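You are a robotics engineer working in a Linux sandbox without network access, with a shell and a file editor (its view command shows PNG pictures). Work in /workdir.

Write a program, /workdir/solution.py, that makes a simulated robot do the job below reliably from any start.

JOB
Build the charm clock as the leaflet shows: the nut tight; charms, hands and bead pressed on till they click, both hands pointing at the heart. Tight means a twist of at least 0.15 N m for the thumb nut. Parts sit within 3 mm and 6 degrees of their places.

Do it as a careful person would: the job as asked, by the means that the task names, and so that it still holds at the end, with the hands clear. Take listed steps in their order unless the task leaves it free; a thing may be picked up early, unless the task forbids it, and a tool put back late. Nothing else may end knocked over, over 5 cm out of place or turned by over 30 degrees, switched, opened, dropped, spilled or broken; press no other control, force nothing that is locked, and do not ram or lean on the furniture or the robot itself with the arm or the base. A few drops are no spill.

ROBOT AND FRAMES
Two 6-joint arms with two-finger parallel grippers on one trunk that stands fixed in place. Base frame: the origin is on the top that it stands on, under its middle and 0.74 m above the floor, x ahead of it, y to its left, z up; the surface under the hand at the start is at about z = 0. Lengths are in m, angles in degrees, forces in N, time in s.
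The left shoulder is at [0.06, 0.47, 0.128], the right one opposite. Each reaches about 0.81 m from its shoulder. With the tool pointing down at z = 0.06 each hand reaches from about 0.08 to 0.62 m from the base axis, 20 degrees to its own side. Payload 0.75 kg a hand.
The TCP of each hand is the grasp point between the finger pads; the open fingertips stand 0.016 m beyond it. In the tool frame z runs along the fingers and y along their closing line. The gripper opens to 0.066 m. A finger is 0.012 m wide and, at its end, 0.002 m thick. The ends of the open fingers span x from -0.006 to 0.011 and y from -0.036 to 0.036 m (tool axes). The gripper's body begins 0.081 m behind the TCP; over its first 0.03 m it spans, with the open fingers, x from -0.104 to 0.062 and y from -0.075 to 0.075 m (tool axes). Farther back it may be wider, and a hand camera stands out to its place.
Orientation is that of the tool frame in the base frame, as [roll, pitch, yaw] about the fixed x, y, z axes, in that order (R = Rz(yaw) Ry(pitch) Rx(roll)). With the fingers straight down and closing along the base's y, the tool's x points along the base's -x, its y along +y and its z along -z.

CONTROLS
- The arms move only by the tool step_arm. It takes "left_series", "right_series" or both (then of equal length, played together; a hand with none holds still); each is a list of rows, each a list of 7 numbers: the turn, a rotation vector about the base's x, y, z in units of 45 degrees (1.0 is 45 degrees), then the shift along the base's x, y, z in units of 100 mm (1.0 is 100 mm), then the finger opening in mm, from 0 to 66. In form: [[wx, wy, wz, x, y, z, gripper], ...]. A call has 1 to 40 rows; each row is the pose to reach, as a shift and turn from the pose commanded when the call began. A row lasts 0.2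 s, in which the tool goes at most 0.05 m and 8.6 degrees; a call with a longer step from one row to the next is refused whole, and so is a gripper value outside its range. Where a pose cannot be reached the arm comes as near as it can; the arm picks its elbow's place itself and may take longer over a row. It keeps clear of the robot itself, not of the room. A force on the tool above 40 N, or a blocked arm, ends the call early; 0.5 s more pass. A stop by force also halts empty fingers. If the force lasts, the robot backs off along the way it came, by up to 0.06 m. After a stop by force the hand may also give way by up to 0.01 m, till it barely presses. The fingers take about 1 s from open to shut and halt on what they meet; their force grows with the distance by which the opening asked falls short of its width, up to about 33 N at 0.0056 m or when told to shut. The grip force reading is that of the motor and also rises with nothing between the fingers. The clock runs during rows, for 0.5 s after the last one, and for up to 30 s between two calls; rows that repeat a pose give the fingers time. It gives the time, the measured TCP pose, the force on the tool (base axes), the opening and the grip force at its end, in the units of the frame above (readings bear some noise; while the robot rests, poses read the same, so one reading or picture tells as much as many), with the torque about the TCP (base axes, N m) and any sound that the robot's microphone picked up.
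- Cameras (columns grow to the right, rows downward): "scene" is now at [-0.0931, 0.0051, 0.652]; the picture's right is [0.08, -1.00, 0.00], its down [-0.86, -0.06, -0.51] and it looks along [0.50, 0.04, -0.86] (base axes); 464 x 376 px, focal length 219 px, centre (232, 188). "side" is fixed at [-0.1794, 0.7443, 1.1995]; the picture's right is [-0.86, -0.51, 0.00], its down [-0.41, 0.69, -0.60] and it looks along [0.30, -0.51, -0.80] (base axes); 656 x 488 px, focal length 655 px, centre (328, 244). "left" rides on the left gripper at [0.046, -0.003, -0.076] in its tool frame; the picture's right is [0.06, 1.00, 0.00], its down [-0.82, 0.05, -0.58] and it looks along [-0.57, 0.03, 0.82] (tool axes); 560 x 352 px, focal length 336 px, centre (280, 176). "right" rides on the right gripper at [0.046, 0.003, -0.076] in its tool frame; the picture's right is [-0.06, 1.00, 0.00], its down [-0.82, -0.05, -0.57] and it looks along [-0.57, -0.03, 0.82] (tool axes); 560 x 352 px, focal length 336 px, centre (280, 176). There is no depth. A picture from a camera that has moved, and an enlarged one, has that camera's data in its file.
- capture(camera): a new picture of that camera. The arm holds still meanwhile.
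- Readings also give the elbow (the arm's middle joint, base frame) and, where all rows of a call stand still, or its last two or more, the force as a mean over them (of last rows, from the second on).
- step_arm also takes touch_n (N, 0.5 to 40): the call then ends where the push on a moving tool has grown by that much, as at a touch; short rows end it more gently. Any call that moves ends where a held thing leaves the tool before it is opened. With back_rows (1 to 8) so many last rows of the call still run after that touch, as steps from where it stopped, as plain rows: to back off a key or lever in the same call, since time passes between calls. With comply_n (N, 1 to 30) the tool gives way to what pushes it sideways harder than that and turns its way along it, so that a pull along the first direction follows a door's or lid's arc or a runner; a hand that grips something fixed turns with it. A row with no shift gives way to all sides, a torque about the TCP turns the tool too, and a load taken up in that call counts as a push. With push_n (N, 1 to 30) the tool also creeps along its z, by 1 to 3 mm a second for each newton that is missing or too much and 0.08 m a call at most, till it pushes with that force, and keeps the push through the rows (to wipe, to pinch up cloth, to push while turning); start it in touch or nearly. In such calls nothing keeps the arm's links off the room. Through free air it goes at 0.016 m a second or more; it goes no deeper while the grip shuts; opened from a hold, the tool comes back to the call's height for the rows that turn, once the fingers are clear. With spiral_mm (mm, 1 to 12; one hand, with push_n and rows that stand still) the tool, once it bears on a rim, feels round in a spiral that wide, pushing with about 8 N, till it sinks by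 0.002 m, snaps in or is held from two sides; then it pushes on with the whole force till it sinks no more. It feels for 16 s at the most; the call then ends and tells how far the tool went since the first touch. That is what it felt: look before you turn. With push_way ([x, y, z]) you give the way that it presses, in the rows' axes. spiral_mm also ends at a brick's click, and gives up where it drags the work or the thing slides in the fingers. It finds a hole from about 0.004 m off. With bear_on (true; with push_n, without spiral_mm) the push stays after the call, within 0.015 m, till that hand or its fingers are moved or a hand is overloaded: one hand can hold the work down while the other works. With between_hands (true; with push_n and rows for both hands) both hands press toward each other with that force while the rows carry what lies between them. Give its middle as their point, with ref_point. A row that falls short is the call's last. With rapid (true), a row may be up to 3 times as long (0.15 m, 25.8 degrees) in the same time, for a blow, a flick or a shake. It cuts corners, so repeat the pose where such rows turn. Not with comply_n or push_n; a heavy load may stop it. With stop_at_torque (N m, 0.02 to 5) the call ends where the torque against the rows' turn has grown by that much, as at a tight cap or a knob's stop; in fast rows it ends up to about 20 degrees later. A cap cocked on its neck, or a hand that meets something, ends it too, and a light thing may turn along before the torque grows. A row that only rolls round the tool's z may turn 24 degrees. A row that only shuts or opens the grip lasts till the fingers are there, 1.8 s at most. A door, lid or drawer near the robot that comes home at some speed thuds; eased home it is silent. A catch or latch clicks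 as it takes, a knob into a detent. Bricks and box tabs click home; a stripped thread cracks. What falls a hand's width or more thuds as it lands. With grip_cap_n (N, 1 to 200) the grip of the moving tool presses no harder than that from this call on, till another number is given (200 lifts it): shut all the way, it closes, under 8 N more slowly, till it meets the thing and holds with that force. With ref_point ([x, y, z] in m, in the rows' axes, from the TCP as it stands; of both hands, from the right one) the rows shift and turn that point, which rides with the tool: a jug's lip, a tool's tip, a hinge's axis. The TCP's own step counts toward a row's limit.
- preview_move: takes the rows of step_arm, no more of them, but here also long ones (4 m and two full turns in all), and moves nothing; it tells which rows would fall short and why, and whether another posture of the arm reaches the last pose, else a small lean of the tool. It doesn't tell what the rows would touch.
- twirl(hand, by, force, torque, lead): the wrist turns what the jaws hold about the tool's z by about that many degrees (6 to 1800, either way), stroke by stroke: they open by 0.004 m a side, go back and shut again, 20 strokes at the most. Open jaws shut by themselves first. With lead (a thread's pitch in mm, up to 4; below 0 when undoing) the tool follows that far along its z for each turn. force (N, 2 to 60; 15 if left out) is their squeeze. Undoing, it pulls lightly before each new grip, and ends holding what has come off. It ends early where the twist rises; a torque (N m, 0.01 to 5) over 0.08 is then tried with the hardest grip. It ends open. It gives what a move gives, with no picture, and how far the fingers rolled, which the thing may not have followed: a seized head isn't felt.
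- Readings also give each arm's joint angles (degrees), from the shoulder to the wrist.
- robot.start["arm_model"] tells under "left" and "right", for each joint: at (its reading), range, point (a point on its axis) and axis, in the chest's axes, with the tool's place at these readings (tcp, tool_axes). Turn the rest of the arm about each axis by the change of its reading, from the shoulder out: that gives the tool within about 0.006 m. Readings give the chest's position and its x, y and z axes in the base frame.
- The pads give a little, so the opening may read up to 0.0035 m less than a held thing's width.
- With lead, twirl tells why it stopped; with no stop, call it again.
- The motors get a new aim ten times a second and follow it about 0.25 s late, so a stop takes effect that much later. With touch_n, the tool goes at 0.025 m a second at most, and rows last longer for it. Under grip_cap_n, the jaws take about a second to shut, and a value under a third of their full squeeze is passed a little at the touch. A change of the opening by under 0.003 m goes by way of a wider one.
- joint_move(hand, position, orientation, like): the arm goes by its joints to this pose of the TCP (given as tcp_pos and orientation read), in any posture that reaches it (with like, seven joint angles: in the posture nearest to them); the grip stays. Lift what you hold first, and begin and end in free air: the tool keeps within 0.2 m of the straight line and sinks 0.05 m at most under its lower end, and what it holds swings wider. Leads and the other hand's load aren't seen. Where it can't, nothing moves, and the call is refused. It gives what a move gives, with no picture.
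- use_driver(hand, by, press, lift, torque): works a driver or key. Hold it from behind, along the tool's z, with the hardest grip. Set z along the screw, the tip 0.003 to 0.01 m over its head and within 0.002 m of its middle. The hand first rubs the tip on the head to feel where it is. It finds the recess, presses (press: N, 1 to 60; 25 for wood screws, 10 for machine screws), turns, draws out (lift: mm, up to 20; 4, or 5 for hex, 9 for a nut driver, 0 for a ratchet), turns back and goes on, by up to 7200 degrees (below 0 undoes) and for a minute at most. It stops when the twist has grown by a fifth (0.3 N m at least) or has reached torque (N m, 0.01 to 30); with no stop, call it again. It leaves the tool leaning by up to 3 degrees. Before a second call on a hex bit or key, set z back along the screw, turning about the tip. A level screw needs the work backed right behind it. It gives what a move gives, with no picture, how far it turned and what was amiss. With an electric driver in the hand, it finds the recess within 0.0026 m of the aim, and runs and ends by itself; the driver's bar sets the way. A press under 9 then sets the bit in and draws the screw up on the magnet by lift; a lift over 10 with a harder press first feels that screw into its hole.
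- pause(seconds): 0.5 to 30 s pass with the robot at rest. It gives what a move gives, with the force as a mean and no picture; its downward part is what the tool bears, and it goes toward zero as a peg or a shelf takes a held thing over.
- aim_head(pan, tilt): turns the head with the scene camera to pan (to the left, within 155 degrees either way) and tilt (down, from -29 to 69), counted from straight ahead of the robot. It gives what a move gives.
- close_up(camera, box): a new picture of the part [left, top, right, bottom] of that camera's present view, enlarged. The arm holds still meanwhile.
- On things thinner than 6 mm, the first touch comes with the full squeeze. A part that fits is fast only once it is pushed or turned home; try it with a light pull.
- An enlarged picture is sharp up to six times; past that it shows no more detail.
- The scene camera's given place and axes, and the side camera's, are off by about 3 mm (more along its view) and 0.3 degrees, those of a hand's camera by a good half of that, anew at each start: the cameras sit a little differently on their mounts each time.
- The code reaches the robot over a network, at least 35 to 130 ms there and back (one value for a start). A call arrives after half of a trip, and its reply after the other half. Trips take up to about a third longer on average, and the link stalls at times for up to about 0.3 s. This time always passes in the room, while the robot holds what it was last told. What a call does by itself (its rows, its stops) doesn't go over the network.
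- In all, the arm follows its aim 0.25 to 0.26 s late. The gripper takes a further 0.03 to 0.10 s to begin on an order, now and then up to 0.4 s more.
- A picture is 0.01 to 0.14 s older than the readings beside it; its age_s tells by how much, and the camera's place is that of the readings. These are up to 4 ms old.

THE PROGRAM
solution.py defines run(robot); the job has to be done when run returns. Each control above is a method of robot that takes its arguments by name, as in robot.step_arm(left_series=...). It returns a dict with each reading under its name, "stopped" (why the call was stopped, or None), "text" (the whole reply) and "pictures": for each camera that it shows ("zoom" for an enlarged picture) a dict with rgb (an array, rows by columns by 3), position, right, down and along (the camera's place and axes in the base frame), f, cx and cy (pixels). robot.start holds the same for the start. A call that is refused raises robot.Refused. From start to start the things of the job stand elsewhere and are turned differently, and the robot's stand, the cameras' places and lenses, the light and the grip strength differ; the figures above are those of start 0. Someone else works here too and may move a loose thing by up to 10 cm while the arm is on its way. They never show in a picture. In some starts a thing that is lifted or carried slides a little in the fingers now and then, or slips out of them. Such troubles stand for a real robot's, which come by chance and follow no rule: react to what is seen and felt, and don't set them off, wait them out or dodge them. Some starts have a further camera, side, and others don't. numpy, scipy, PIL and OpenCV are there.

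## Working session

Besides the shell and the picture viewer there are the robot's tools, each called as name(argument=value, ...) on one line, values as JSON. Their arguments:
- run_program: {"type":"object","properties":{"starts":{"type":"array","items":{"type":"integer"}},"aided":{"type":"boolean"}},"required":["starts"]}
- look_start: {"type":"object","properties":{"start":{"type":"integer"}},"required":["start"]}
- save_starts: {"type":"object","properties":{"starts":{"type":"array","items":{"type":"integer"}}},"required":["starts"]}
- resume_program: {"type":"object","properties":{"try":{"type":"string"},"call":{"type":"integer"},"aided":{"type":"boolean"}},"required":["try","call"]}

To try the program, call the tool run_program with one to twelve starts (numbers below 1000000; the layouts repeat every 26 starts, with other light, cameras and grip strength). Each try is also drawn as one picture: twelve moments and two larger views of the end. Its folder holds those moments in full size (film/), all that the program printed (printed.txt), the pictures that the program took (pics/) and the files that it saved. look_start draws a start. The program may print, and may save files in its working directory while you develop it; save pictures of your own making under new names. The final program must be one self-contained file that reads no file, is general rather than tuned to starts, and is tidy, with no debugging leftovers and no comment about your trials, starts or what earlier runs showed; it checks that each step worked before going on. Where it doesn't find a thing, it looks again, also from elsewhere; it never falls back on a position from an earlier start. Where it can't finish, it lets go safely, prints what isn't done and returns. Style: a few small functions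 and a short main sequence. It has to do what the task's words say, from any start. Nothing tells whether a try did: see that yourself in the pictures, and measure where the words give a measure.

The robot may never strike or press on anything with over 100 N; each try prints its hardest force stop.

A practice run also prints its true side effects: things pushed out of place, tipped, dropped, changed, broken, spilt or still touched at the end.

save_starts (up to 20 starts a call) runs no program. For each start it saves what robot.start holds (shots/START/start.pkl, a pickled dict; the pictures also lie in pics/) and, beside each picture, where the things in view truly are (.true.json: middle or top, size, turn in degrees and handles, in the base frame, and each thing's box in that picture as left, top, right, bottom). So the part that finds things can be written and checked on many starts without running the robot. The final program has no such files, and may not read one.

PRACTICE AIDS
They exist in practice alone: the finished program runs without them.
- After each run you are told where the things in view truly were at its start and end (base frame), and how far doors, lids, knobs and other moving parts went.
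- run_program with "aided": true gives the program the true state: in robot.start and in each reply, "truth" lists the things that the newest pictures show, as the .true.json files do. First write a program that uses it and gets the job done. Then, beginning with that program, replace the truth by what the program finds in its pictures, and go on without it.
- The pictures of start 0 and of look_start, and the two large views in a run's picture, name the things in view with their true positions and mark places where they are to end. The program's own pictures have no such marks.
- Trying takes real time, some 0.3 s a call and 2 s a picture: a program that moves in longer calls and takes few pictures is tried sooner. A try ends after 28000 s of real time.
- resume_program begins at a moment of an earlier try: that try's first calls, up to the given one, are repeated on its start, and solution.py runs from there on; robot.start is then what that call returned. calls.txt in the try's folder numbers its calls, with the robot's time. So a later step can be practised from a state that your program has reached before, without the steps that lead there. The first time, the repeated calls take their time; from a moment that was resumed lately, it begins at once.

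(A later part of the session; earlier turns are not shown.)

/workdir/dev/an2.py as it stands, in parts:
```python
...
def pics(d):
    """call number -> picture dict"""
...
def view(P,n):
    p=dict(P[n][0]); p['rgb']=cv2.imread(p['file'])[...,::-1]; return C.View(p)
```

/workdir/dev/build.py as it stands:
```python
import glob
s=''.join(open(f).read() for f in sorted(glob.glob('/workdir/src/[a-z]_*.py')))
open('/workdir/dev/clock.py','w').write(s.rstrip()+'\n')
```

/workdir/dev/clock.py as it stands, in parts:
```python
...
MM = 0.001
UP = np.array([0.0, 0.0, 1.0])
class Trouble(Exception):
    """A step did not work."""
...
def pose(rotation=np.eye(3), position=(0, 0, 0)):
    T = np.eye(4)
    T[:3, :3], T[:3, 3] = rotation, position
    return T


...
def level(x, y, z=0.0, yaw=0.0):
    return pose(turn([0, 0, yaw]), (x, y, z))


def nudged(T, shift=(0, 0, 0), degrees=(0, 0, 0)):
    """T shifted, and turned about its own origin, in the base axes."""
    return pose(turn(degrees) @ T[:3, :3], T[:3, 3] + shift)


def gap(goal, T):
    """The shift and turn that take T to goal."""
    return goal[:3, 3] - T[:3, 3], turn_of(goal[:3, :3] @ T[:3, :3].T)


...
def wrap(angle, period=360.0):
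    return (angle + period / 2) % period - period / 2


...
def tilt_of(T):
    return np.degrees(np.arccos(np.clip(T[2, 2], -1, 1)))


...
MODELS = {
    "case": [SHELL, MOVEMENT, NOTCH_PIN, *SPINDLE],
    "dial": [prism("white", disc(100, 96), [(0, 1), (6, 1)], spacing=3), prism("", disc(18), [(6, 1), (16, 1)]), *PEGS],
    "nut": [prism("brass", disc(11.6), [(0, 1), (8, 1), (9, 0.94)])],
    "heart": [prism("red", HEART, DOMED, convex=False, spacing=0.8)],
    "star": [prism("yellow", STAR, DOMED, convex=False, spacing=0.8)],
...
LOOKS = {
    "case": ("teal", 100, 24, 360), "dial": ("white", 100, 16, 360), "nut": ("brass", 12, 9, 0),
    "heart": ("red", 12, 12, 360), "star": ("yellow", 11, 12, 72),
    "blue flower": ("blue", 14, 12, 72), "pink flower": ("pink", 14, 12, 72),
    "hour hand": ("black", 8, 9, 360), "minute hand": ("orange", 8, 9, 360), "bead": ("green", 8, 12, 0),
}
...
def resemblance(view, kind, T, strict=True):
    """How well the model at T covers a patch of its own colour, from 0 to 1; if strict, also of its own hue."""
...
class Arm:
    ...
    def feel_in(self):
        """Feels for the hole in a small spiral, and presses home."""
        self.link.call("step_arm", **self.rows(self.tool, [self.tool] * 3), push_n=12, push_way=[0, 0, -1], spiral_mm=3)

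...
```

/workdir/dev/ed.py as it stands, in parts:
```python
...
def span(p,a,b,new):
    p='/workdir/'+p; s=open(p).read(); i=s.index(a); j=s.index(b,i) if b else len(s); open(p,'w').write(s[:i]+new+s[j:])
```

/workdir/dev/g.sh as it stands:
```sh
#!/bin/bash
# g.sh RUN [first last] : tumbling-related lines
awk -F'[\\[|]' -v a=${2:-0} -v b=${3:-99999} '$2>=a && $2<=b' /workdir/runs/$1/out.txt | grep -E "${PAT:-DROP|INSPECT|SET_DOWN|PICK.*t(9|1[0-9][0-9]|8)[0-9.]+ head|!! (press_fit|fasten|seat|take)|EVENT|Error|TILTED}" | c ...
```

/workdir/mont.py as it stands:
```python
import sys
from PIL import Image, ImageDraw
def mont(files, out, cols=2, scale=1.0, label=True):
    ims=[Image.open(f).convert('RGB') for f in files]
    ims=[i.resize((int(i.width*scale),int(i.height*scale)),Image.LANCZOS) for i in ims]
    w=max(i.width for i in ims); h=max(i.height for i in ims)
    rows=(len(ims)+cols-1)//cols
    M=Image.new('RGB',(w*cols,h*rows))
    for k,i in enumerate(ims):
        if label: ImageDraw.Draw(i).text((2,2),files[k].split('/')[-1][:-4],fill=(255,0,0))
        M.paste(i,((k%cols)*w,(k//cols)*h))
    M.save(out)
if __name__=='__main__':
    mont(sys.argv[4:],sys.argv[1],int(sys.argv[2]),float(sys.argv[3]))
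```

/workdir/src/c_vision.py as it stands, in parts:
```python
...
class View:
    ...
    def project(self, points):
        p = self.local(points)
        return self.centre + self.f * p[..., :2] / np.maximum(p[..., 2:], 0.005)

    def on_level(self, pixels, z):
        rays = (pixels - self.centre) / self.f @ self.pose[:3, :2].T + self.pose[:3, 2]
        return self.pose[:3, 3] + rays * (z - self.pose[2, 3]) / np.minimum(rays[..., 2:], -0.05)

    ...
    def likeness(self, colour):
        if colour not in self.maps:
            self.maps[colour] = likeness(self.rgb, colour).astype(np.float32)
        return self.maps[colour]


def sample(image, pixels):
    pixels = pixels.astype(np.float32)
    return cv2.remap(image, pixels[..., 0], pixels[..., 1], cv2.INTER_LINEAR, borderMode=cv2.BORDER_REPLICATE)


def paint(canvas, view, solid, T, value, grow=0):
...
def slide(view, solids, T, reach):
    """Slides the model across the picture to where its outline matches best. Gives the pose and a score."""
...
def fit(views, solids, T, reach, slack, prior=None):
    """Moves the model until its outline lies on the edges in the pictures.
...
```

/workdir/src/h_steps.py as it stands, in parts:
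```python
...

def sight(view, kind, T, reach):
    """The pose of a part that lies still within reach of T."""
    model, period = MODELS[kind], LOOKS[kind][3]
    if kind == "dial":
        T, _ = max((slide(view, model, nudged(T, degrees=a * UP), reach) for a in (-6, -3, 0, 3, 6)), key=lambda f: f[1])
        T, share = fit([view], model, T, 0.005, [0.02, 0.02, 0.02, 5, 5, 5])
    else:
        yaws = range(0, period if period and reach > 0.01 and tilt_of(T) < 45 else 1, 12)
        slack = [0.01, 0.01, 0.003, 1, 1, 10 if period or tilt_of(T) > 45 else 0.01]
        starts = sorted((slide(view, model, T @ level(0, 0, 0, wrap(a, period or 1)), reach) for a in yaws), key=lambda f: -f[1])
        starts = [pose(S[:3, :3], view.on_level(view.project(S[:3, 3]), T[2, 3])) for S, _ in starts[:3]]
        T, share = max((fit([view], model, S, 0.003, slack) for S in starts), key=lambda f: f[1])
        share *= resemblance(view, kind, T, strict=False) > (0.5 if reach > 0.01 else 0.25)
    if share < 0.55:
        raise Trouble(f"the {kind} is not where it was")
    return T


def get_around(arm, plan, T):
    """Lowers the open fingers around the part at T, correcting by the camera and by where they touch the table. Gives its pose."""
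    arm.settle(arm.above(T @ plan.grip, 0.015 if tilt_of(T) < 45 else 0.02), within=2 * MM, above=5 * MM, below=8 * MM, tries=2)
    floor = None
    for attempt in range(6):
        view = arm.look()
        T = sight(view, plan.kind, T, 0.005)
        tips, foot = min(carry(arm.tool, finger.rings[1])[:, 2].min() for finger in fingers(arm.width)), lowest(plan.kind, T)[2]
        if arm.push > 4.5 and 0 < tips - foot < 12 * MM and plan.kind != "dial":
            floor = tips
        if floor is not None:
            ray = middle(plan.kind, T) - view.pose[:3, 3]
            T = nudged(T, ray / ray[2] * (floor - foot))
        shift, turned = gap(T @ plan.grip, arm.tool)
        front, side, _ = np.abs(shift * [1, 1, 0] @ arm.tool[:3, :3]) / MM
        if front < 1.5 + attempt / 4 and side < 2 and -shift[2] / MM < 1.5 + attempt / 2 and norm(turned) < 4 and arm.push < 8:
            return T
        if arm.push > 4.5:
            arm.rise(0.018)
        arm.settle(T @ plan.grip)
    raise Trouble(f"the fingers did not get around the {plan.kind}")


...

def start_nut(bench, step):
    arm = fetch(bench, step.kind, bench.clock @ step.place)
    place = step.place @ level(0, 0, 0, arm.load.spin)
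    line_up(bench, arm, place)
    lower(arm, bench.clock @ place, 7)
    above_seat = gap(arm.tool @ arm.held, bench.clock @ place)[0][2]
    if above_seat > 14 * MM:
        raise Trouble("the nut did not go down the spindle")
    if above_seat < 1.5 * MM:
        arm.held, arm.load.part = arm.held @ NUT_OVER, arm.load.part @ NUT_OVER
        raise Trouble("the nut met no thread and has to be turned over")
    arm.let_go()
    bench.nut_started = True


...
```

run_program(starts=[0,3,8,9], aided=true)

```text
start 0: the program ran to its end; ended at 910 s after 792 calls; force stops 0; side effects: none; picture: runs/043_start0/film.png
truly, at the start (base frame, m): clock case middle [0.332, 0.007, 0.037], turned -88.0 degrees; clock dial middle [0.426, 0.399, 0.008], turned 109.0 degrees; thumb nut middle [0.11, 0.134, 0.005], turned 129.0 degrees; flower charm middle [0.274, -0.132, 0.006], turned -31.0 degrees; star charm middle [0.235, -0.249, 0.006], turned 113.0 degrees; flower charm middle [0.163, -0.308, 0.006], turned -154.0 degrees; heart charm middle [0.281, -0.312, 0.006], turned -57.0 degrees; flower charm middle [0.284, -0.19, 0.006], turned -45.0 degrees; flower charm middle [0.288, -0.255, 0.006], turned -20.0 degrees; star charm middle [0.364, -0.326, 0.006], turned 6.0 degrees; flower charm middle [0.29, -0.405, 0.006], turned 88.0 degrees; flower charm middle [0.344, -0.188, 0.006], turned -57.0 degrees; star charm middle [0.449, -0.269, 0.006], turned -176.0 degrees; flower charm middle [0.461, -0.342, 0.006], turned -176.0 degrees; flower charm middle [0.525, -0.309, 0.006], turned 111.0 degrees; hour hand middle [0.168, 0.091, 0.005], turned 10.0 degrees
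truly, at the end (base frame, m): clock case middle [0.329, 0.011, 0.037], turned -75.0 degrees; clock dial middle [0.329, 0.011, 0.032], turned -76.0 degrees; thumb nut middle [0.329, 0.011, 0.044], turned 169.0 degrees; flower charm middle [0.214, -0.156, 0.006], turned -32.0 degrees; star charm middle [0.235, -0.249, 0.006], turned 113.0 degrees; flower charm middle [0.163, -0.308, 0.006], turned -154.0 degrees; heart charm middle [0.281, -0.312, 0.006], turned -57.0 degrees; flower charm middle [0.284, -0.19, 0.006], turned -45.0 degrees; flower charm middle [0.288, -0.255, 0.006], turned -20.0 degrees; star charm middle [0.364, -0.326, 0.006], turned 6.0 degrees; flower charm middle [0.29, -0.405, 0.006], turned 88.0 degrees; flower charm middle [0.344, -0.188, 0.006], turned -57.0 degrees; star charm middle [0.449, -0.269, 0.006], turned -176.0 degrees; flower charm middle [0.461, -0.342, 0.006], turned -176.0 degrees; flower charm middle [0.525, -0.309, 0.006], turned 111.0 degrees; hour hand middle [0.347, 0.016, 0.055], turned -76.0 degrees
nut: dropped on purpose
nut: the nut is not where it was
hour hand: dropped on purpose
hour hand: dropped on purpose
minute hand: dropped on purpose
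minute hand: dropped on purpose
bead: dropped on purpose
bead: dropped on purpose
The clock is built.

start 3: the program ran to its end; ended at 1128 s after 914 calls; force stops 0; side effects: none; picture: runs/043_start3/film.png
truly, at the start (base frame, m): clock case middle [0.205, -0.023, 0.037], turned -88.0 degrees; clock dial middle [0.343, 0.289, 0.02], turned 6.0 degrees; thumb nut middle [0.111, 0.172, 0.005], turned -151.0 degrees; flower charm middle [0.178, -0.199, 0.006], turned -17.0 degrees; star charm middle [0.18, -0.258, 0.006], turned -157.0 degrees; flower charm middle [0.099, -0.242, 0.006], turned 112.0 degrees; heart charm middle [0.172, -0.396, 0.006], turned 118.0 degrees; flower charm middle [0.255, -0.183, 0.006], turned 55.0 degrees; flower charm middle [0.261, -0.25, 0.006], turned -23.0 degrees; star charm middle [0.235, -0.31, 0.006], turned 84.0 degrees; flower charm middle [0.254, -0.367, 0.006], turned -180.0 degrees; flower charm middle [0.398, -0.172, 0.006], turned 125.0 degrees; star charm middle [0.316, -0.249, 0.006], turned 166.0 degrees; flower charm middle [0.396, -0.307, 0.006], turned -155.0 degrees; flower charm middle [0.299, -0.331, 0.006], turned -85.0 degrees; hour hand middle [0.17, 0.193, 0.005], turned -8.0 degrees
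truly, at the end (base frame, m): clock case middle [0.201, -0.007, 0.037], turned -89.0 degrees; clock dial middle [0.201, -0.006, 0.032], turned -90.0 degrees; thumb nut middle [0.201, -0.006, 0.045], turned 157.0 degrees; flower charm middle [0.178, -0.199, 0.006], turned -17.0 degrees; star charm middle [0.18, -0.258, 0.006], turned -157.0 degrees; flower charm middle [0.099, -0.242, 0.006], turned 112.0 degrees; heart charm middle [0.172, -0.396, 0.006], turned 118.0 degrees; flower charm middle [0.255, -0.183, 0.006], turned 55.0 degrees; flower charm middle [0.261, -0.25, 0.006], turned -23.0 degrees; star charm middle [0.235, -0.31, 0.006], turned 84.0 degrees; flower charm middle [0.254, -0.367, 0.006], turned -180.0 degrees; flower charm middle [0.398, -0.172, 0.006], turned 125.0 degrees; star charm middle [0.316, -0.249, 0.006], turned 166.0 degrees; flower charm middle [0.396, -0.307, 0.006], turned -155.0 degrees; flower charm middle [0.299, -0.331, 0.006], turned -85.0 degrees; hour hand middle [0.17, 0.193, 0.005], turned -8.0 degrees
nut: dropped on purpose
nut: dropped on purpose
nut: the nut met no thread and has to be turned over
nut: the nut is not where it was
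nut: the nut met no thread and has to be turned over
nut: the fingers did not get around the nut
nut: the nut is not between the fingers
nut: the nut did not get tight
nut: the nut did not get tight
nut: the nut did not get tight
Not done: nut, hour hand, minute hand, bead

start 8: the program ran to its end; ended at 871 s after 734 calls; force stops 0; side effects: none; picture: runs/043_start8/film.png
truly, at the start (base frame, m): clock case middle [0.437, 0.002, 0.037], turned 5.0 degrees; clock dial middle [0.218, 0.298, 0.013], turned 74.0 degrees; thumb nut middle [0.199, 0.062, 0.005], turned -160.0 degrees; flower charm middle [0.245, -0.024, 0.006], turned 64.0 degrees; star charm middle [0.202, -0.201, 0.006], turned -127.0 degrees; flower charm middle [0.286, -0.367, 0.006], turned -139.0 degrees; heart charm middle [0.19, -0.425, 0.006], turned -133.0 degrees; flower charm middle [0.279, -0.155, 0.006], turned 90.0 degrees; flower charm middle [0.368, -0.148, 0.006], turned -13.0 degrees; star charm middle [0.292, -0.272, 0.006], turned 24.0 degrees; flower charm middle [0.386, -0.387, 0.006], turned -96.0 degrees; flower charm middle [0.31, -0.206, 0.006], turned -109.0 degrees; star charm middle [0.504, -0.171, 0.006], turned 151.0 degrees; flower charm middle [0.416, -0.281, 0.006], turned -164.0 degrees; flower charm middle [0.351, -0.264, 0.006], turned 0.0 degrees; minute hand middle [0.317, 0.228, 0.004], turned -10.0 degrees
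truly, at the end (base frame, m): clock case middle [0.405, 0.043, 0.037], turned 1.0 degrees; clock dial middle [0.405, 0.043, 0.032], turned 1.0 degrees; thumb nut middle [0.405, 0.043, 0.044], turned 142.0 degrees; flower charm middle [0.245, -0.024, 0.006], turned 64.0 degrees; star charm middle [0.202, -0.201, 0.006], turned -127.0 degrees; flower charm middle [0.286, -0.367, 0.006], turned -139.0 degrees; heart charm middle [0.19, -0.425, 0.006], turned -133.0 degrees; flower charm middle [0.279, -0.155, 0.006], turned 90.0 degrees; flower charm middle [0.368, -0.148, 0.006], turned -13.0 degrees; star charm middle [0.292, -0.272, 0.006], turned 24.0 degrees; flower charm middle [0.386, -0.387, 0.006], turned -96.0 degrees; flower charm middle [0.31, -0.206, 0.006], turned -109.0 degrees; star charm middle [0.504, -0.171, 0.006], turned 151.0 degrees; flower charm middle [0.416, -0.281, 0.006], turned -164.0 degrees; flower charm middle [0.351, -0.264, 0.006], turned 0.0 degrees; hour hand middle [0.404, 0.062, 0.055], turned 1.0 degrees
nut: dropped on purpose
nut: dropped on purpose
hour hand: dropped on purpose
hour hand: dropped on purpose
minute hand: the minute hand is not between the fingers
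minute hand: dropped on purpose
bead: dropped on purpose
bead: dropped on purpose
The clock is built.

start 9: the program ran to its end; ended at 784 s after 670 calls; force stops 0; side effects: none; picture: runs/043_start9/film.png
truly, at the start (base frame, m): clock case middle [0.342, -0.05, 0.037], turned -93.0 degrees; clock dial middle [0.378, 0.291, 0.014], turned 19.0 degrees; thumb nut middle [0.512, 0.085, 0.005], turned -152.0 degrees; flower charm middle [0.164, -0.123, 0.006], turned 92.0 degrees; star charm middle [0.223, -0.195, 0.006], turned -120.0 degrees; flower charm middle [0.146, -0.236, 0.006], turned -169.0 degrees; heart charm middle [0.199, -0.442, 0.006], turned -4.0 degrees; flower charm middle [0.406, -0.224, 0.006], turned -56.0 degrees; flower charm middle [0.334, -0.22, 0.006], turned -29.0 degrees; star charm middle [0.321, -0.323, 0.006], turned 121.0 degrees; flower charm middle [0.394, -0.369, 0.006], turned 85.0 degrees; flower charm middle [0.484, -0.196, 0.006], turned 146.0 degrees; star charm middle [0.508, -0.285, 0.006], turned 131.0 degrees; flower charm middle [0.417, -0.292, 0.006], turned -61.0 degrees; flower charm middle [0.477, -0.384, 0.006], turned 145.0 degrees; hour hand middle [0.222, 0.161, 0.005], turned -23.0 degrees
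truly, at the end (base frame, m): clock case middle [0.342, -0.053, 0.037], turned -87.0 degrees; clock dial middle [0.342, -0.052, 0.032], turned -88.0 degrees; thumb nut middle [0.342, -0.053, 0.044], turned -162.0 degrees; flower charm middle [0.164, -0.123, 0.006], turned 92.0 degrees; star charm middle [0.223, -0.195, 0.006], turned -120.0 degrees; flower charm middle [0.146, -0.236, 0.006], turned -169.0 degrees; heart charm middle [0.199, -0.442, 0.006], turned -4.0 degrees; flower charm middle [0.406, -0.224, 0.006], turned -56.0 degrees; flower charm middle [0.334, -0.22, 0.006], turned -29.0 degrees; star charm middle [0.321, -0.323, 0.006], turned 121.0 degrees; flower charm middle [0.394, -0.369, 0.006], turned 85.0 degrees; flower charm middle [0.484, -0.196, 0.006], turned 146.0 degrees; star charm middle [0.508, -0.285, 0.006], turned 131.0 degrees; flower charm middle [0.417, -0.292, 0.006], turned -61.0 degrees; flower charm middle [0.477, -0.384, 0.006], turned 145.0 degrees; hour hand middle [0.361, -0.052, 0.055], turned -88.0 degrees
nut: the nut is not where it was
nut: the nut is not where it was
hour hand: the hour hand is not between the fingers
hour hand: dropped on purpose
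minute hand: dropped on purpose
minute hand: dropped on purpose
bead: dropped on purpose
bead: dropped on purpose
The clock is built.
```

```bash
cd /workdir && PAT="DROP|INSPECT|SET_DOWN|PICK|!! (fasten|press)|EVENT|lowered" dev/g.sh 043_start3 50 470 | cut -c1-125; for r in 0 8 9; do echo == $r; PAT="DROP|INSPECT|!! (fasten|press)" dev/g.sh 043_start$r | cut -c1-105; done
```

```text
[66|44s] PICK nut left cost 7.9 at [109.3 173.0   0.0] y2.2 t0.0 heading 2 tilt 28 spin 15
[84|76s] DROP nut 90 [208.1 163.5  96.0] y28.6 t118.9
[86|78s] !! fasten_nut dropped on purpose
[105|101s] INSPECT nut [192.7 258.5  12.0] y11.0 t93.1 [('thumb nut', -83.0, 90)]
[107|101s] PICK nut left cost 0.0 at [192.7 258.5  12.0] y11.0 t93.1 heading -170 tilt -65 spin 0
[115|112s] SET_DOWN nut [425.0 326.9   4.9] y-90.0 t25.0
[122|123s]  lowered to [-1.2 -0.2 -2.4] [ 0.5  0.2 -0.1] F10
[131|138s] INSPECT nut [417.8 330.0   0.2] y-17.3 t1.2 []
[133|138s] PICK nut left cost 7.8 at [417.8 330.0   0.2] y-17.3 t0.0 heading -152 tilt 28 spin 345
[150|165s] DROP nut 70 [368.0 393.9  68.5] y-174.8 t98.7
[152|168s] !! fasten_nut dropped on purpose
[171|188s] INSPECT nut [400.8 396.8  11.7] y97.3 t91.0 [('thumb nut', 6.0, 90)]
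[173|188s] PICK nut left cost 0.2 at [400.8 396.8  11.7] y97.3 t91.0 heading -81 tilt -65 spin 0
[181|198s] SET_DOWN nut [450.0 351.9   4.9] y-90.0 t25.0
[188|209s]  lowered to [-0.3  1.5 -3.7] [ 0.6 -0.2 -0.6] F9
[197|224s] INSPECT nut [442.1 350.6   0.3] y-108.5 t1.6 []
[199|224s] PICK nut left cost 4.0 at [442.1 350.6   0.3] y-108.5 t0.0 heading -108 tilt 0 spin 195
[234|257s]  lowered to [0.4 0.5 0.1] [0.9 0.4 0.6] F13
[234|257s] !! fasten_nut the nut met no thread and has to be turned over
[247|263s] SET_DOWN nut [450.0 350.0   9.0] y150.0 t180.0
[256|279s]  lowered to [-1.5  0.3  0.1] [ 0.6  0.5 -0.2] F10
[267|292s] INSPECT nut [450.5 351.4   9.4] y-31.8 t177.9 [('thumb nut', 101.0, 180)]
[269|292s] PICK nut left cost 0.5 at [450.5 351.4   9.4] y-31.8 t177.9 heading 88 tilt -38 spin 0
[271|304s] !! fasten_nut the nut is not where it was
[290|323s] INSPECT nut [450.1 351.7   0.3] y1.0 t1.5 [('thumb nut', 101.0, 180)]
[292|323s] PICK nut left cost 4.0 at [450.1 351.7   0.3] y1.0 t0.0 heading 61 tilt 0 spin 300
[319|352s]  lowered to [0.0 0.7 1.3] [ 0.5 -0.2  0.0] F10
[319|352s] !! fasten_nut the nut met no thread and has to be turned over
[332|359s] SET_DOWN nut [450.0 350.0   9.0] y90.0 t180.0
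[340|373s]  lowered to [-0.6  0.2  0.3] [ 0.5  0.3 -0.1] F8
[351|385s] INSPECT nut [448.9 351.8   9.4] y179.4 t177.7 []
[353|385s] PICK nut left cost 1.1 at [448.9 351.8   9.4] y179.4 t177.7 heading -241 tilt -38 spin 0
[382|416s] !! fasten_nut the fingers did not get around the nut
[401|438s] INSPECT nut [448.9 351.5   0.4] y22.1 t2.2 []
[403|438s] PICK nut left cost 4.0 at [448.9 351.5   0.4] y22.1 t0.0 heading -83 tilt 0 spin 330
[426|462s]  lowered to [-0.1  0.5 -8.4] [0.3 0.3 0.5] F9
[457|506s] !! fasten_nut the nut is not between the fingers
== 0
[95|80s] DROP nut 90 [190.4 184.5  94.2] y172.6 t118.7
[97|82s] !! fasten_nut dropped on purpose
[116|99s] INSPECT nut [200.0 178.5   0.4] y-11.5 t1.8 [('thumb nut', 176.0, 0)]
[120|103s] !! fasten_nut the nut is not where it was
[139|122s] INSPECT nut [200.4 178.7   0.2] y14.9 t1.1 [('thumb nut', 176.0, 0)]
[300|296s] DROP hour hand 90 [129.5  -2.1  92.1] y-28.2 t118.2
[302|299s] !! press_fit dropped on purpose
[320|331s] INSPECT hour hand [143.5  85.5  10.1] y155.0 t171.4 [('hour hand', -114.0, 171)]
[353|381s] INSPECT hour hand [ 374.8 -395.4   10.2] y88.0 t170.8 [('hour hand', 178.0, 171)]
[380|423s] INSPECT hour hand [174.6 -92.8  -0.1] y-21.0 t0.9 [('hour hand', -110.0, 0)]
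[394|443s] DROP hour hand 80 [ 156.6 -167.8   80.7] y-19.3 t107.8
[396|446s] !! press_fit dropped on purpose
[413|476s] INSPECT hour hand [ 195.3 -213.6   -0.0] y46.8 t1.9 [('hour hand', -41.0, 0)]
[467|526s] DROP minute hand 90 [210.7 167.6 100.9] y-152.4 t120.1
[469|529s] !! press_fit dropped on purpose
[485|552s] INSPECT minute hand [243.4 156.7   3.4] y-179.6 t3.0 []
[498|573s] DROP minute hand 80 [293.4 254.5  97.9] y-164.9 t108.2
[500|576s] !! press_fit dropped on purpose
[516|593s] INSPECT minute hand [259.3 251.1   2.3] y-167.2 t2.1 []
[572|656s] DROP bead 90 [ 436.0 -193.1   97.2] y-84.1 t117.7
[574|659s] !! press_fit dropped on purpose
[591|675s] INSPECT bead [ 411.9 -141.0    8.3] y131.5 t91.8 []
[618|706s] INSPECT bead [ 398.1 -239.8    8.1] y124.9 t90.6 []
[658|751s] INSPECT bead [ 197.7 -142.5    0.1] y8.1 t0.6 []
[674|774s] DROP bead 70 [ 165.4 -103.3   62.8] y-77.2 t98.1
[676|776s] !! press_fit dropped on purpose
[693|791s] INSPECT bead [199.7 -94.1  12.1] y-12.8 t179.2 []
[733|847s] INSPECT bead [294.0 177.8   8.0] y78.8 t90.2 []
[757|878s] INSPECT bead [218.4 202.3   0.1] y162.1 t0.8 []
== 8
[79|74s] DROP nut 90 [129.7  96.8  95.9] y63.9 t118.0
[81|76s] !! fasten_nut dropped on purpose
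[100|98s] INSPECT nut [171.5 179.5  11.8] y-8.5 t91.1 [('thumb nut', -114.0, 90)]
[125|133s] INSPECT nut [155.5  55.4   0.2] y3.8 t1.2 [('thumb nut', -40.0, 180)]
[152|167s] DROP nut 70 [183.1 112.7  60.2] y-128.7 t97.5
[154|170s] !! fasten_nut dropped on purpose
[173|191s] INSPECT nut [156.9  77.7  12.0] y-39.6 t93.3 [('thumb nut', 42.0, 90)]
[200|232s] INSPECT nut [177.6   3.0   0.2] y0.1 t1.2 [('thumb nut', 140.0, 0)]
[350|405s] DROP hour hand 90 [266.9 160.9  93.2] y-148.9 t117.8
[352|407s] !! press_fit dropped on purpose
[369|436s] INSPECT hour hand [227.1 117.7   8.3] y151.5 t88.4 [('hour hand', 146.0, 90)]
[393|471s] INSPECT hour hand [154.1   6.4   0.2] y124.6 t0.7 [('hour hand', 30.0, 0)]
[406|490s] DROP hour hand 80 [160.0 191.9  81.9] y22.3 t106.7
[408|492s] !! press_fit dropped on purpose
[426|528s] INSPECT hour hand [148.3 255.1  -0.1] y108.5 t1.0 [('hour hand', 13.0, 0)]
[474|571s] !! press_fit the minute hand is not between the fingers
[492|594s] INSPECT minute hand [319.1 206.4   2.1] y85.6 t2.2 []
[506|614s] DROP minute hand 80 [241.6 210.8  95.5] y-145.5 t107.6
[508|616s] !! press_fit dropped on purpose
[524|637s] INSPECT minute hand [254.8 195.8  -0.0] y-63.6 t1.8 []
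[580|700s] DROP bead 90 [ 438.2 -214.6  107.7] y-145.3 t119.2
[582|702s] !! press_fit dropped on purpose
[599|718s] INSPECT bead [ 482.0 -259.5    8.3] y-51.7 t92.0 []
[634|761s] INSPECT bead [ 442.9 -367.6    0.1] y-8.8 t0.5 []
[649|778s] DROP bead 70 [ 378.6 -346.4   60.0] y49.9 t97.7
[651|780s] !! press_fit dropped on purpose
[668|795s] INSPECT bead [ 416.8 -381.3    8.0] y12.5 t89.7 [('flower charm', -96.0, 0)]
[701|836s] INSPECT bead [224.3 -64.0   0.0] y-26.9 t0.2 []
== 9
[69|63s] !! fasten_nut the nut is not where it was
[88|82s] INSPECT nut [507.3  85.5   0.3] y16.7 t1.6 [('thumb nut', -152.0, 0)]
[92|88s] !! fasten_nut the nut is not where it was
[112|110s] INSPECT nut [432.9  84.4   0.3] y-10.2 t1.6 [('thumb nut', -150.0, 0)]
[258|280s] !! press_fit the hour hand is not between the fingers
[277|310s] INSPECT hour hand [208.9 165.5   0.8] y134.8 t1.3 [('hour hand', 38.0, 0)]
[290|327s] DROP hour hand 80 [191.9  98.1  77.5] y-9.1 t107.9
[292|330s] !! press_fit dropped on purpose
[309|359s] INSPECT hour hand [106.3  88.4   9.9] y-17.9 t173.1 [('hour hand', 64.0, 171)]
[334|397s] INSPECT hour hand [209.7 198.4   9.9] y4.3 t173.3 [('hour hand', 86.0, 171)]
[360|438s] INSPECT hour hand [271.9 120.0   0.0] y-143.1 t0.8 [('hour hand', 121.0, 0)]
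[404|484s] DROP minute hand 90 [316.5 189.1  97.0] y-137.9 t119.3
[406|487s] !! press_fit dropped on purpose
[422|507s] INSPECT minute hand [287.1 120.9   0.0] y-76.3 t1.0 []
[435|525s] DROP minute hand 80 [213.4  70.2  99.9] y170.1 t108.3
[437|528s] !! press_fit dropped on purpose
[453|548s] INSPECT minute hand [182.5  -3.5   0.6] y-134.6 t0.7 []
[515|598s] DROP bead 90 [479.8 -53.3  84.0] y1.7 t0.9
[517|600s] !! press_fit dropped on purpose
[534|617s] INSPECT bead [519.4 -41.9   8.2] y16.7 t91.1 []
[573|659s] INSPECT bead [ 317.5 -279.9    8.2] y3.3 t91.3 []
[604|707s] INSPECT bead [ 251.4 -324.9    0.1] y69.9 t0.6 []
[619|729s] DROP bead 70 [ 284.9 -268.9   64.1] y-108.7 t98.0
[621|732s] !! press_fit dropped on purpose
[638|750s] INSPECT bead [ 258.4 -186.2    0.0] y-17.5 t0.4 []
```

```bash
cd /workdir && PAT=. dev/g.sh 043_start3 353 372 | cut -c1-125; python3 mont.py m.png 3 0.55 runs/043_start3/ov/{0271,0355,0358,0362,0367,0372}.jpg 2>&1 | tail -1; ls runs/043_start3/ov | awk -F. '$1>350 && $1<384' | tr '\n' ' '
```

```text
[353|385s] PICK nut left cost 1.1 at [448.9 351.8   9.4] y179.4 t177.7 heading -241 tilt -38 spin 0
[355|399s]    l cmd[ 20.7 -37.2  -3.5]178° got[ 20.3 -36.4  -4.5] z51.6 F[ 1.0 -0.7  1.7] Tz-0.10 w36.8 
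[356|399s]  sight nut [455.8 353.4   6.0] y-177.3 t177.3 d [ 6.9  1.6 -3.4] share 1.00
[357|400s]    l cmd[  4.2   4.7 -14.0]4° got[  3.0   2.4 -13.0] z38.3 F[ 0.4 -0.7  1.5] Tz-0.12 w36.8 
[358|401s]    l cmd[ 1.2  2.3 -2.4]0° got[ 0.3  2.9 -4.2] z34.1 F[-1.5 -0.5  1.4] Tz-0.01 w36.8 
[359|401s]  sight nut [456.8 353.5   6.8] y-172.4 t176.2 d [1.0 0.0 0.8] share 0.94
[360|402s]    l cmd[  1.1  -0.8 -17.9]5° got[  3.8   2.5 -15.5] z18.8 F[-3.3  2.2  7.8] Tz-0.01 w36.2 
[361|402s]  sight nut [457.2 354.1   8.5] y-171.4 t175.7 d [0.4 0.7 1.7] share 0.70
[362|403s]    l cmd[ 0.0  0.0 18.0]0° got[-3.9  0.8  5.8] z24.7 F[ 1.9  0.0 -1.2] Tz0.09 w36.7 
[363|404s]    l cmd[ 1.2 -1.6 -3.3]0° got[-0.1 -2.8  0.3] z25.0 F[-1.2 -1.3 -1.0] Tz-0.03 w36.7 
[364|404s]    l cmd[ 1.3  1.2 -3.6]0° got[ 1.0 -0.3  0.4] z25.4 F[-2.7  0.1  2.4] Tz-0.09 w36.7 
[365|405s]    l cmd[ 0.3  1.5 -4.0]0° got[ 0.5  0.5 -3.9] z21.5 F[-2.6 -0.5  1.6] Tz0.00 w36.7 
[366|405s]  sight nut [456.9 354.2   8.1] y-162.3 t174.8 d [ 0.1 -1.5 -6.6] share 0.88
[367|406s]    l cmd[-2.0  0.3  0.0]10° got[ 2.1  2.2 -2.2] z19.1 F[ 3.5 -0.4 -0.3] Tz-0.10 w36.7 
[368|407s]    l cmd[-4.1 -2.0  0.0]0° got[-2.5 -0.4  0.0] z19.1 F[4.0 0.2 0.1] Tz-0.09 w36.8 
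[369|408s]    l cmd[-1.6 -1.6  0.0]0° got[-2.1 -0.8 -0.1] z19.0 F[ 4.1  0.5 -1.5] Tz-0.06 w36.8 
[370|408s]  sight nut [456.9 355.1   7.5] y-157.1 t174.4 d [ 0.5 -0.8 -7.5] share 0.82
[371|409s]    l cmd[-0.5 -0.1  0.0]5° got[-1.8 -1.4 -0.4] z18.7 F[ 3.1 -0.6 -1.3] Tz-0.07 w36.7 
[372|410s]    l cmd[1.3 1.3 0.0]0° got[-0.3  0.0  0.0] z18.7 F[ 1.9 -0.8 -1.2] Tz-0.07 w37.1 
FileNotFoundError: [Errno 2] No such file or directory: 'runs/043_start3/ov/0355.jpg'
0351.jpg 0356.jpg 0359.jpg 0361.jpg 0366.jpg 0370.jpg 0374.jpg 0379.jpg 
```

```bash
cd /workdir && cat > /tmp/e4.py <<'E'
import sys; sys.path.insert(0,'/workdir')
from dev.ed import *
sub('src/c_vision.py','''        return self.maps[colour]
''','''        return self.maps[colour]

    def mend_glare(self):
        """Gives the washed-out pixels the colour of brass. Tells whether there were any."""
        glare = self.rgb[..., :2].min(-1) > 0.92
        self.rgb[glare], self.maps = (0.9, 0.7, 0.2), {}
        return glare.any()
''')
span('src/h_steps.py','def sight(','def get_around','''def sight(view, kind, near, reach):
    """The pose of a part that lies still within reach of where it is expected."""
    model, period = MODELS[kind], LOOKS[kind][3]
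    if kind == "dial":
        T, _ = max((slide(view, model, nudged(near, degrees=a * UP), reach) for a in (-6, -3, 0, 3, 6)), key=lambda f: f[1])
        T, share = fit([view], model, T, 0.005, [0.02, 0.02, 0.02, 5, 5, 5])
    else:
        yaws = range(0, period if period and reach > 0.01 and tilt_of(near) < 45 else 1, 12)
        slack = [0.01, 0.01, 0.003, 1, 1, 10 if period or 45 < tilt_of(near) < 135 else 0.01]
        starts = sorted((slide(view, model, near @ level(0, 0, 0, wrap(a, period or 1)), reach) for a in yaws), key=lambda f: -f[1])
        starts = [pose(S[:3, :3], view.on_level(view.project(S[:3, 3]), near[2, 3])) for S, _ in starts[:3]]
        T, share = max((fit([view], model, S, 0.003, slack) for S in starts), key=lambda f: f[1])
        share *= resemblance(view, kind, T, strict=False) > (0.5 if reach > 0.01 else 0.25)
    if share < 0.55 and kind == "nut" and view.mend_glare():
        return sight(view, kind, near, reach)
    if share < 0.55:
        raise Trouble(f"the {kind} is not where it was")
    return T


''')
sub('src/h_steps.py','''    above_seat = gap(arm.tool @ arm.held, bench.clock @ place)[0][2]
    if above_seat > 14 * MM:
        raise Trouble("the nut did not go down the spindle")
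    if above_seat < 1.5 * MM:''','''    if above_seat(bench, arm, place) > 7 * MM:
        arm.feel_in()
    if above_seat(bench, arm, place) > 14 * MM:
        raise Trouble("the nut did not go down the spindle")
    if above_seat(bench, arm, place) < 1.5 * MM:''')
sub('src/h_steps.py','def start_nut(','''def above_seat(bench, arm, place):
    return gap(arm.tool @ arm.held, bench.clock @ place)[0][2]


def start_nut(''')
E
python3 /tmp/e4.py && python3 dev/build.py && cat > /tmp/gl.py <<'E'
import sys; sys.path.insert(0,'/workdir')
from dev.an2 import *
for r,n,xy in [('042_start0',110,(167,167)),('042_start3',103,(174,157)),('042_start9',76,(507,85)),('043_start3',271,(450,351)),('043_start0',120,(200,178)),('043_start9',69,(507,85))]:
    P=pics('/workdir/runs/'+r); v=view(P,n); T=C.level(xy[0]/1000,xy[1]/1000,0)
    g=(v.rgb[...,:2].min(-1)>0.92).sum()
    try: S=C.sight(v,'nut',T,0.025); print(r,n,g,S[:3,3]*1000,C.resemblance(v,'nut',S,False),(v.rgb[...,:2].min(-1)>0.92).sum())
    except C.Trouble as e: print(r,n,g,e)
E
python3 /tmp/gl.py
```

```text
042_start0 110 1290 [166.63 175.98  -7.52] 0.6863468634686347 0
042_start3 103 1909 [175.68 159.02  -5.72] 0.7796 0
042_start9 76 913 [514.38  83.07   3.3 ] 0.7717431192660551 0
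043_start3 271 1968 [457.49 347.59  -1.81] 0.8229734641948382 0
043_start0 120 1746 [196.33 184.34  -4.63] 0.734920634920635 0
043_start9 69 936 [513.54  81.42   1.98] 0.7848575712143928 0
```

```bash
cd /workdir && grep -h -B1 -E "EVENT.*(left|slipp|held|thud)" runs/0{27,28,3[2-9]}*/out.txt | grep -v '^--' | cut -c1-175 | head -40; PAT="PICK|cmd|sight|!!|EVENT|find_clock|STEP" dev/g.sh 036_start174 8 45 | cut -c1-135
```

```text
[21|17s]    l cmd[0.0 0.0 0.0]0° got[ 0.6  0.5 -0.3] z31.5 F[-0.7  1.9  5.0] Tz-0.01 w37.4 
[22|19s] EVENT None stopped in row 6 (left hand): the held thing left the tool; the commanded pose is now the measured one
[20|17s]    l cmd[0.0 0.0 0.0]0° got[ 0.5 -1.2 -0.8] z33.1 F[-0.6 -0.2  1.9] Tz-0.02 w37.5 
[21|20s] EVENT None stopped in row 14 (left hand): the held thing left the tool; the commanded pose is now the measured one
[150|144s]    l cmd[0.0 0.0 0.0]0° got[-0.2 -0.4 -0.7] z15.8 F[-1.2  0.2  6.2] Tz-0.01 w21.2 
[151|146s] EVENT None stopped in row 8 (left hand): the held thing left the tool; the commanded pose is now the measured one
[342|394s]    r cmd[0.0 0.0 0.0]0° got[ 0.3 -0.4 -0.6] z18.2 F[-0.3 -0.7  3.8] Tz0.01 w24.9 
[343|397s] EVENT None stopped in row 11 (right hand): the held thing left the tool; the commanded pose is now the measured one
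[447|438s]    r cmd[0.0 0.0 0.0]0° got[-0.1  0.0 -0.4] z17.4 F[-1.5 -0.9  2.6] Tz-0.03 w26.0 
[448|442s] EVENT thud stopped in row 15 (right hand): the held thing left the tool; the commanded pose is now the measured one
[482|511s] RESULT minute hand (1.5, 0) no [1.9 0.7] 16.2 F8
[483|530s] EVENT snap stopped in row 3 (left hand): it sank and bears again, or is held from two sides; the commanded pose is now the measured one
[509|551s] RESULT minute hand (0, 1.5) no [0.8 2.8] 16.3 F9
[510|559s] EVENT snap stopped in row 3 (left hand): it sank and bears again, or is held from two sides; the commanded pose is now the measured one
[519|566s] RESULT minute hand (0, -1.5) no [ 1.1 -1.8] 16.0 F8
[520|571s] EVENT snap stopped in row 3 (left hand): it sank and bears again, or is held from two sides; the commanded pose is now the measured one
[531|580s] RESULT minute hand (2.5, 0) no [2.3 1.0] 16.0 F7
[532|587s] EVENT snap stopped in row 3 (left hand): it sank and bears again, or is held from two sides; the commanded pose is now the measured one
[556|623s] RESULT minute hand (0, 2.5) no [0.7 3.6] 16.3 F10
[557|631s] EVENT snap stopped in row 3 (left hand): it sank and bears again, or is held from two sides; the commanded pose is now the measured one
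[595|670s] RESULT bead (0, 0) no [ 1.0 -0.8] 4.7 F8
[596|677s] EVENT snap stopped in row 3 (right hand): it sank and bears again, or is held from two sides; the commanded pose is now the measured one
[741|827s] RESULT bead (0, 0) no [-1.1 -1.0] 3.4 F11
[742|830s] EVENT snap stopped in row 3 (right hand): it sank and bears again, or is held from two sides; the commanded pose is now the measured one
[793|885s] RESULT bead (0, 0) no [ 0.5 -0.7] 5.8 F10
[794|889s] EVENT snap stopped in row 3 (right hand): it sank and bears again, or is held from two sides; the commanded pose is now the measured one
[343|338s] RESULT minute hand (1.5, 0) no [3.0 1.1] 16.1 F8
[344|356s] EVENT snap stopped in row 3 (left hand): it sank and bears again, or is held from two sides; the commanded pose is now the measured one
[435|456s] RESULT minute hand (0, 1.5) no [0.8 2.5] 14.4 F9
[436|465s] EVENT snap stopped in row 3 (left hand): it sank and bears again, or is held from two sides; the commanded pose is now the measured one
[242|278s] RESULT minute hand (0, 0) no [-0.2  1.4] 14.3 F7
[243|284s] EVENT snap stopped in row 3 (left hand): it sank and bears again, or is held from two sides; the commanded pose is now the measured one
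[46|42s]  lower from [ -1.8   0.9 -25.6] [ 0.6  0.4 -0.6]
[47|42s] EVENT None stopped in row 1 (left hand): the force on the tool passed its limit at 42 N (the readings are from after the stop); the commanded pose is now the measured
[924|987s] TAKE_STOCK clicks 4 done 7
[925|991s] EVENT thud None
[937|991s] SET_DOWN star [300.0 300.0   0.0] y180.0 t0.0
[938|1000s] EVENT None stopped in row 1 (left hand): the held thing left the tool; the commanded pose is now the measured one
[957|1015s] TAKE_STOCK clicks 4 done 6
[958|1021s] EVENT None stopped in row 5 (left hand): the held thing left the tool; the commanded pose is now the measured one
[8|4s] find_clock [183.4 201.4   0.0] y-64.5 t0.0 leaflet [570.0 210.0   0.0] y-2.0 t0.0
[9|4s] STEP dial real 12s
[13|4s] PICK dial left cost 0.4 at [298.4 589.8  15.9] y-79.2 t4.8 heading -34 tilt 0 spin 0
[14|10s]    l cmd[ -38.5  124.4 -203.1]34° got[ -39.8  123.5 -196.5] z83.2 F[ 0.3 -0.8  1.8] Tz0.00 w50.0 
[15|10s]  sight dial [292.5 588.8   7.5] y-82.1 t3.3 d [-5.9 -1.0 -8.4] share 1.00
[16|11s]    l cmd[  1.1  -3.8 -29.8]5° got[ -0.0  -2.1 -29.1] z53.9 F[0.5 0.3 0.7] Tz0.02 w50.0 
[17|12s]    l cmd[ 1.1 -1.7 -3.6]0° got[ 0.8 -0.7 -5.0] z48.9 F[0.0 1.0 1.6] Tz-0.02 w50.0 
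[18|12s]  sight dial [294.7 588.3   8.7] y-82.3 t3.4 d [ 2.2 -0.5  1.2] share 1.00
[19|13s]    l cmd[  2.3  -1.4 -13.5]0° got[  2.0  -2.1 -12.3] z36.9 F[ 0.5 -0.6  2.2] Tz0.02 w50.0 
[20|14s]    l cmd[ 0.2  0.7 -3.6]0° got[-0.1  0.0 -5.1] z31.8 F[ 0.5 -0.3  1.3] Tz0.02 w50.0 
[21|14s]  sight dial [295.8 587.5   8.6] y-82.4 t3.5 d [ 1.1 -0.7 -0.1] share 1.00
[22|15s]    l cmd[0.0 0.0 0.0]0° got[-0.6  0.3 -0.7] z31.4 F[-0.2 -0.5  2.7] Tz-0.01 w37.5 
[23|17s] EVENT None stopped in row 10 (left hand): the held thing left the tool; the commanded pose is now the measured one
[23|17s]    l cmd[-111.3 -386.6   91.0]18° got[-12.7 -35.3  95.1] z126.5 F[-2.2 -0.4 -1.5] Tz-0.04 w0.2 stopped in row 10 (left hand): 
[23|17s] !! seat_dial the dial slipped out
[24|18s]    l cmd[0.0 0.0 0.0]0° got[0.3 0.1 0.1] z126.6 F[-0.8  0.6 -0.8] Tz0.00 w16.8 
[25|20s]    l cmd[ 0.0  0.0 40.0]0° got[ 1.2  0.4 35.0] z161.6 F[ 0.4  0.4 -1.7] Tz0.00 w16.8 
[26|21s]    l cmd[ 44.4 -82.3 118.4]36° got[ 44.9 -81.4 122.9] z284.5 F[-1.7 -0.9 -2.5] Tz0.01 w16.8 
[28|21s] find_clock [183.4 201.4   0.0] y-64.5 t0.0 leaflet [570.0 210.0   0.0] y-2.0 t0.0
[29|21s] STEP dial real 32s
[33|21s] PICK dial left cost 0.4 at [293.7 589.8  15.8] y-80.2 t4.8 heading -35 tilt 0 spin 0
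[34|24s]    l cmd[ -40.2  122.4 -208.0]35° got[ -39.8  122.5 -201.6] z82.9 F[-0.4 -1.1  1.6] Tz0.00 w50.0 
[35|24s]  sight dial [288.1 589.0   7.2] y-83.1 t3.1 d [-5.7 -0.8 -8.6] share 1.00
[36|26s]    l cmd[ -0.3  -4.8 -29.7]5° got[  0.6  -3.5 -30.5] z52.1 F[0.0 0.5 1.0] Tz-0.05 w50.0 
[37|26s]    l cmd[-1.0 -1.4 -2.3]0° got[-1.2 -1.9 -2.6] z49.5 F[0.4 0.1 1.4] Tz0.04 w50.0 
[38|26s]  sight dial [289.8 588.1   8.6] y-83.3 t3.2 d [ 1.8 -0.9  1.5] share 1.00
[39|27s]    l cmd[  1.6  -0.0 -14.1]1° got[  1.5   0.7 -13.6] z36.2 F[-0.4  0.5  1.4] Tz0.02 w50.0 
[40|28s]    l cmd[ 0.2 -0.7 -2.9]0° got[ 0.3 -1.2 -3.8] z32.4 F[0.6 1.3 1.4] Tz0.04 w50.0 
[41|28s]  sight dial [291.1 587.8   8.6] y-83.4 t3.3 d [ 1.3 -0.3 -0.0] share 1.00
[42|30s]    l cmd[0.0 0.0 0.0]0° got[-0.8  0.1 -1.0] z31.7 F[-0.9 -0.7  3.0] Tz0.00 w37.6 
[43|35s]    l cmd[-106.0 -386.3   91.3]19° got[-104.7 -385.9   89.6] z121.3 F[-1.0  0.2 -0.3] Tz-0.01 w37.6 
[44|35s]  sight dial [177.0 194.8 105.9] y-61.6 t2.7 d [-7.7 -7.2  8.6] share 0.97
[45|37s]    l cmd[  6.3   5.5 -21.0]4° got[  4.8   3.7 -20.1] z101.2 F[ 0.9 -0.6 -0.3] Tz0.03 w37.6 
```

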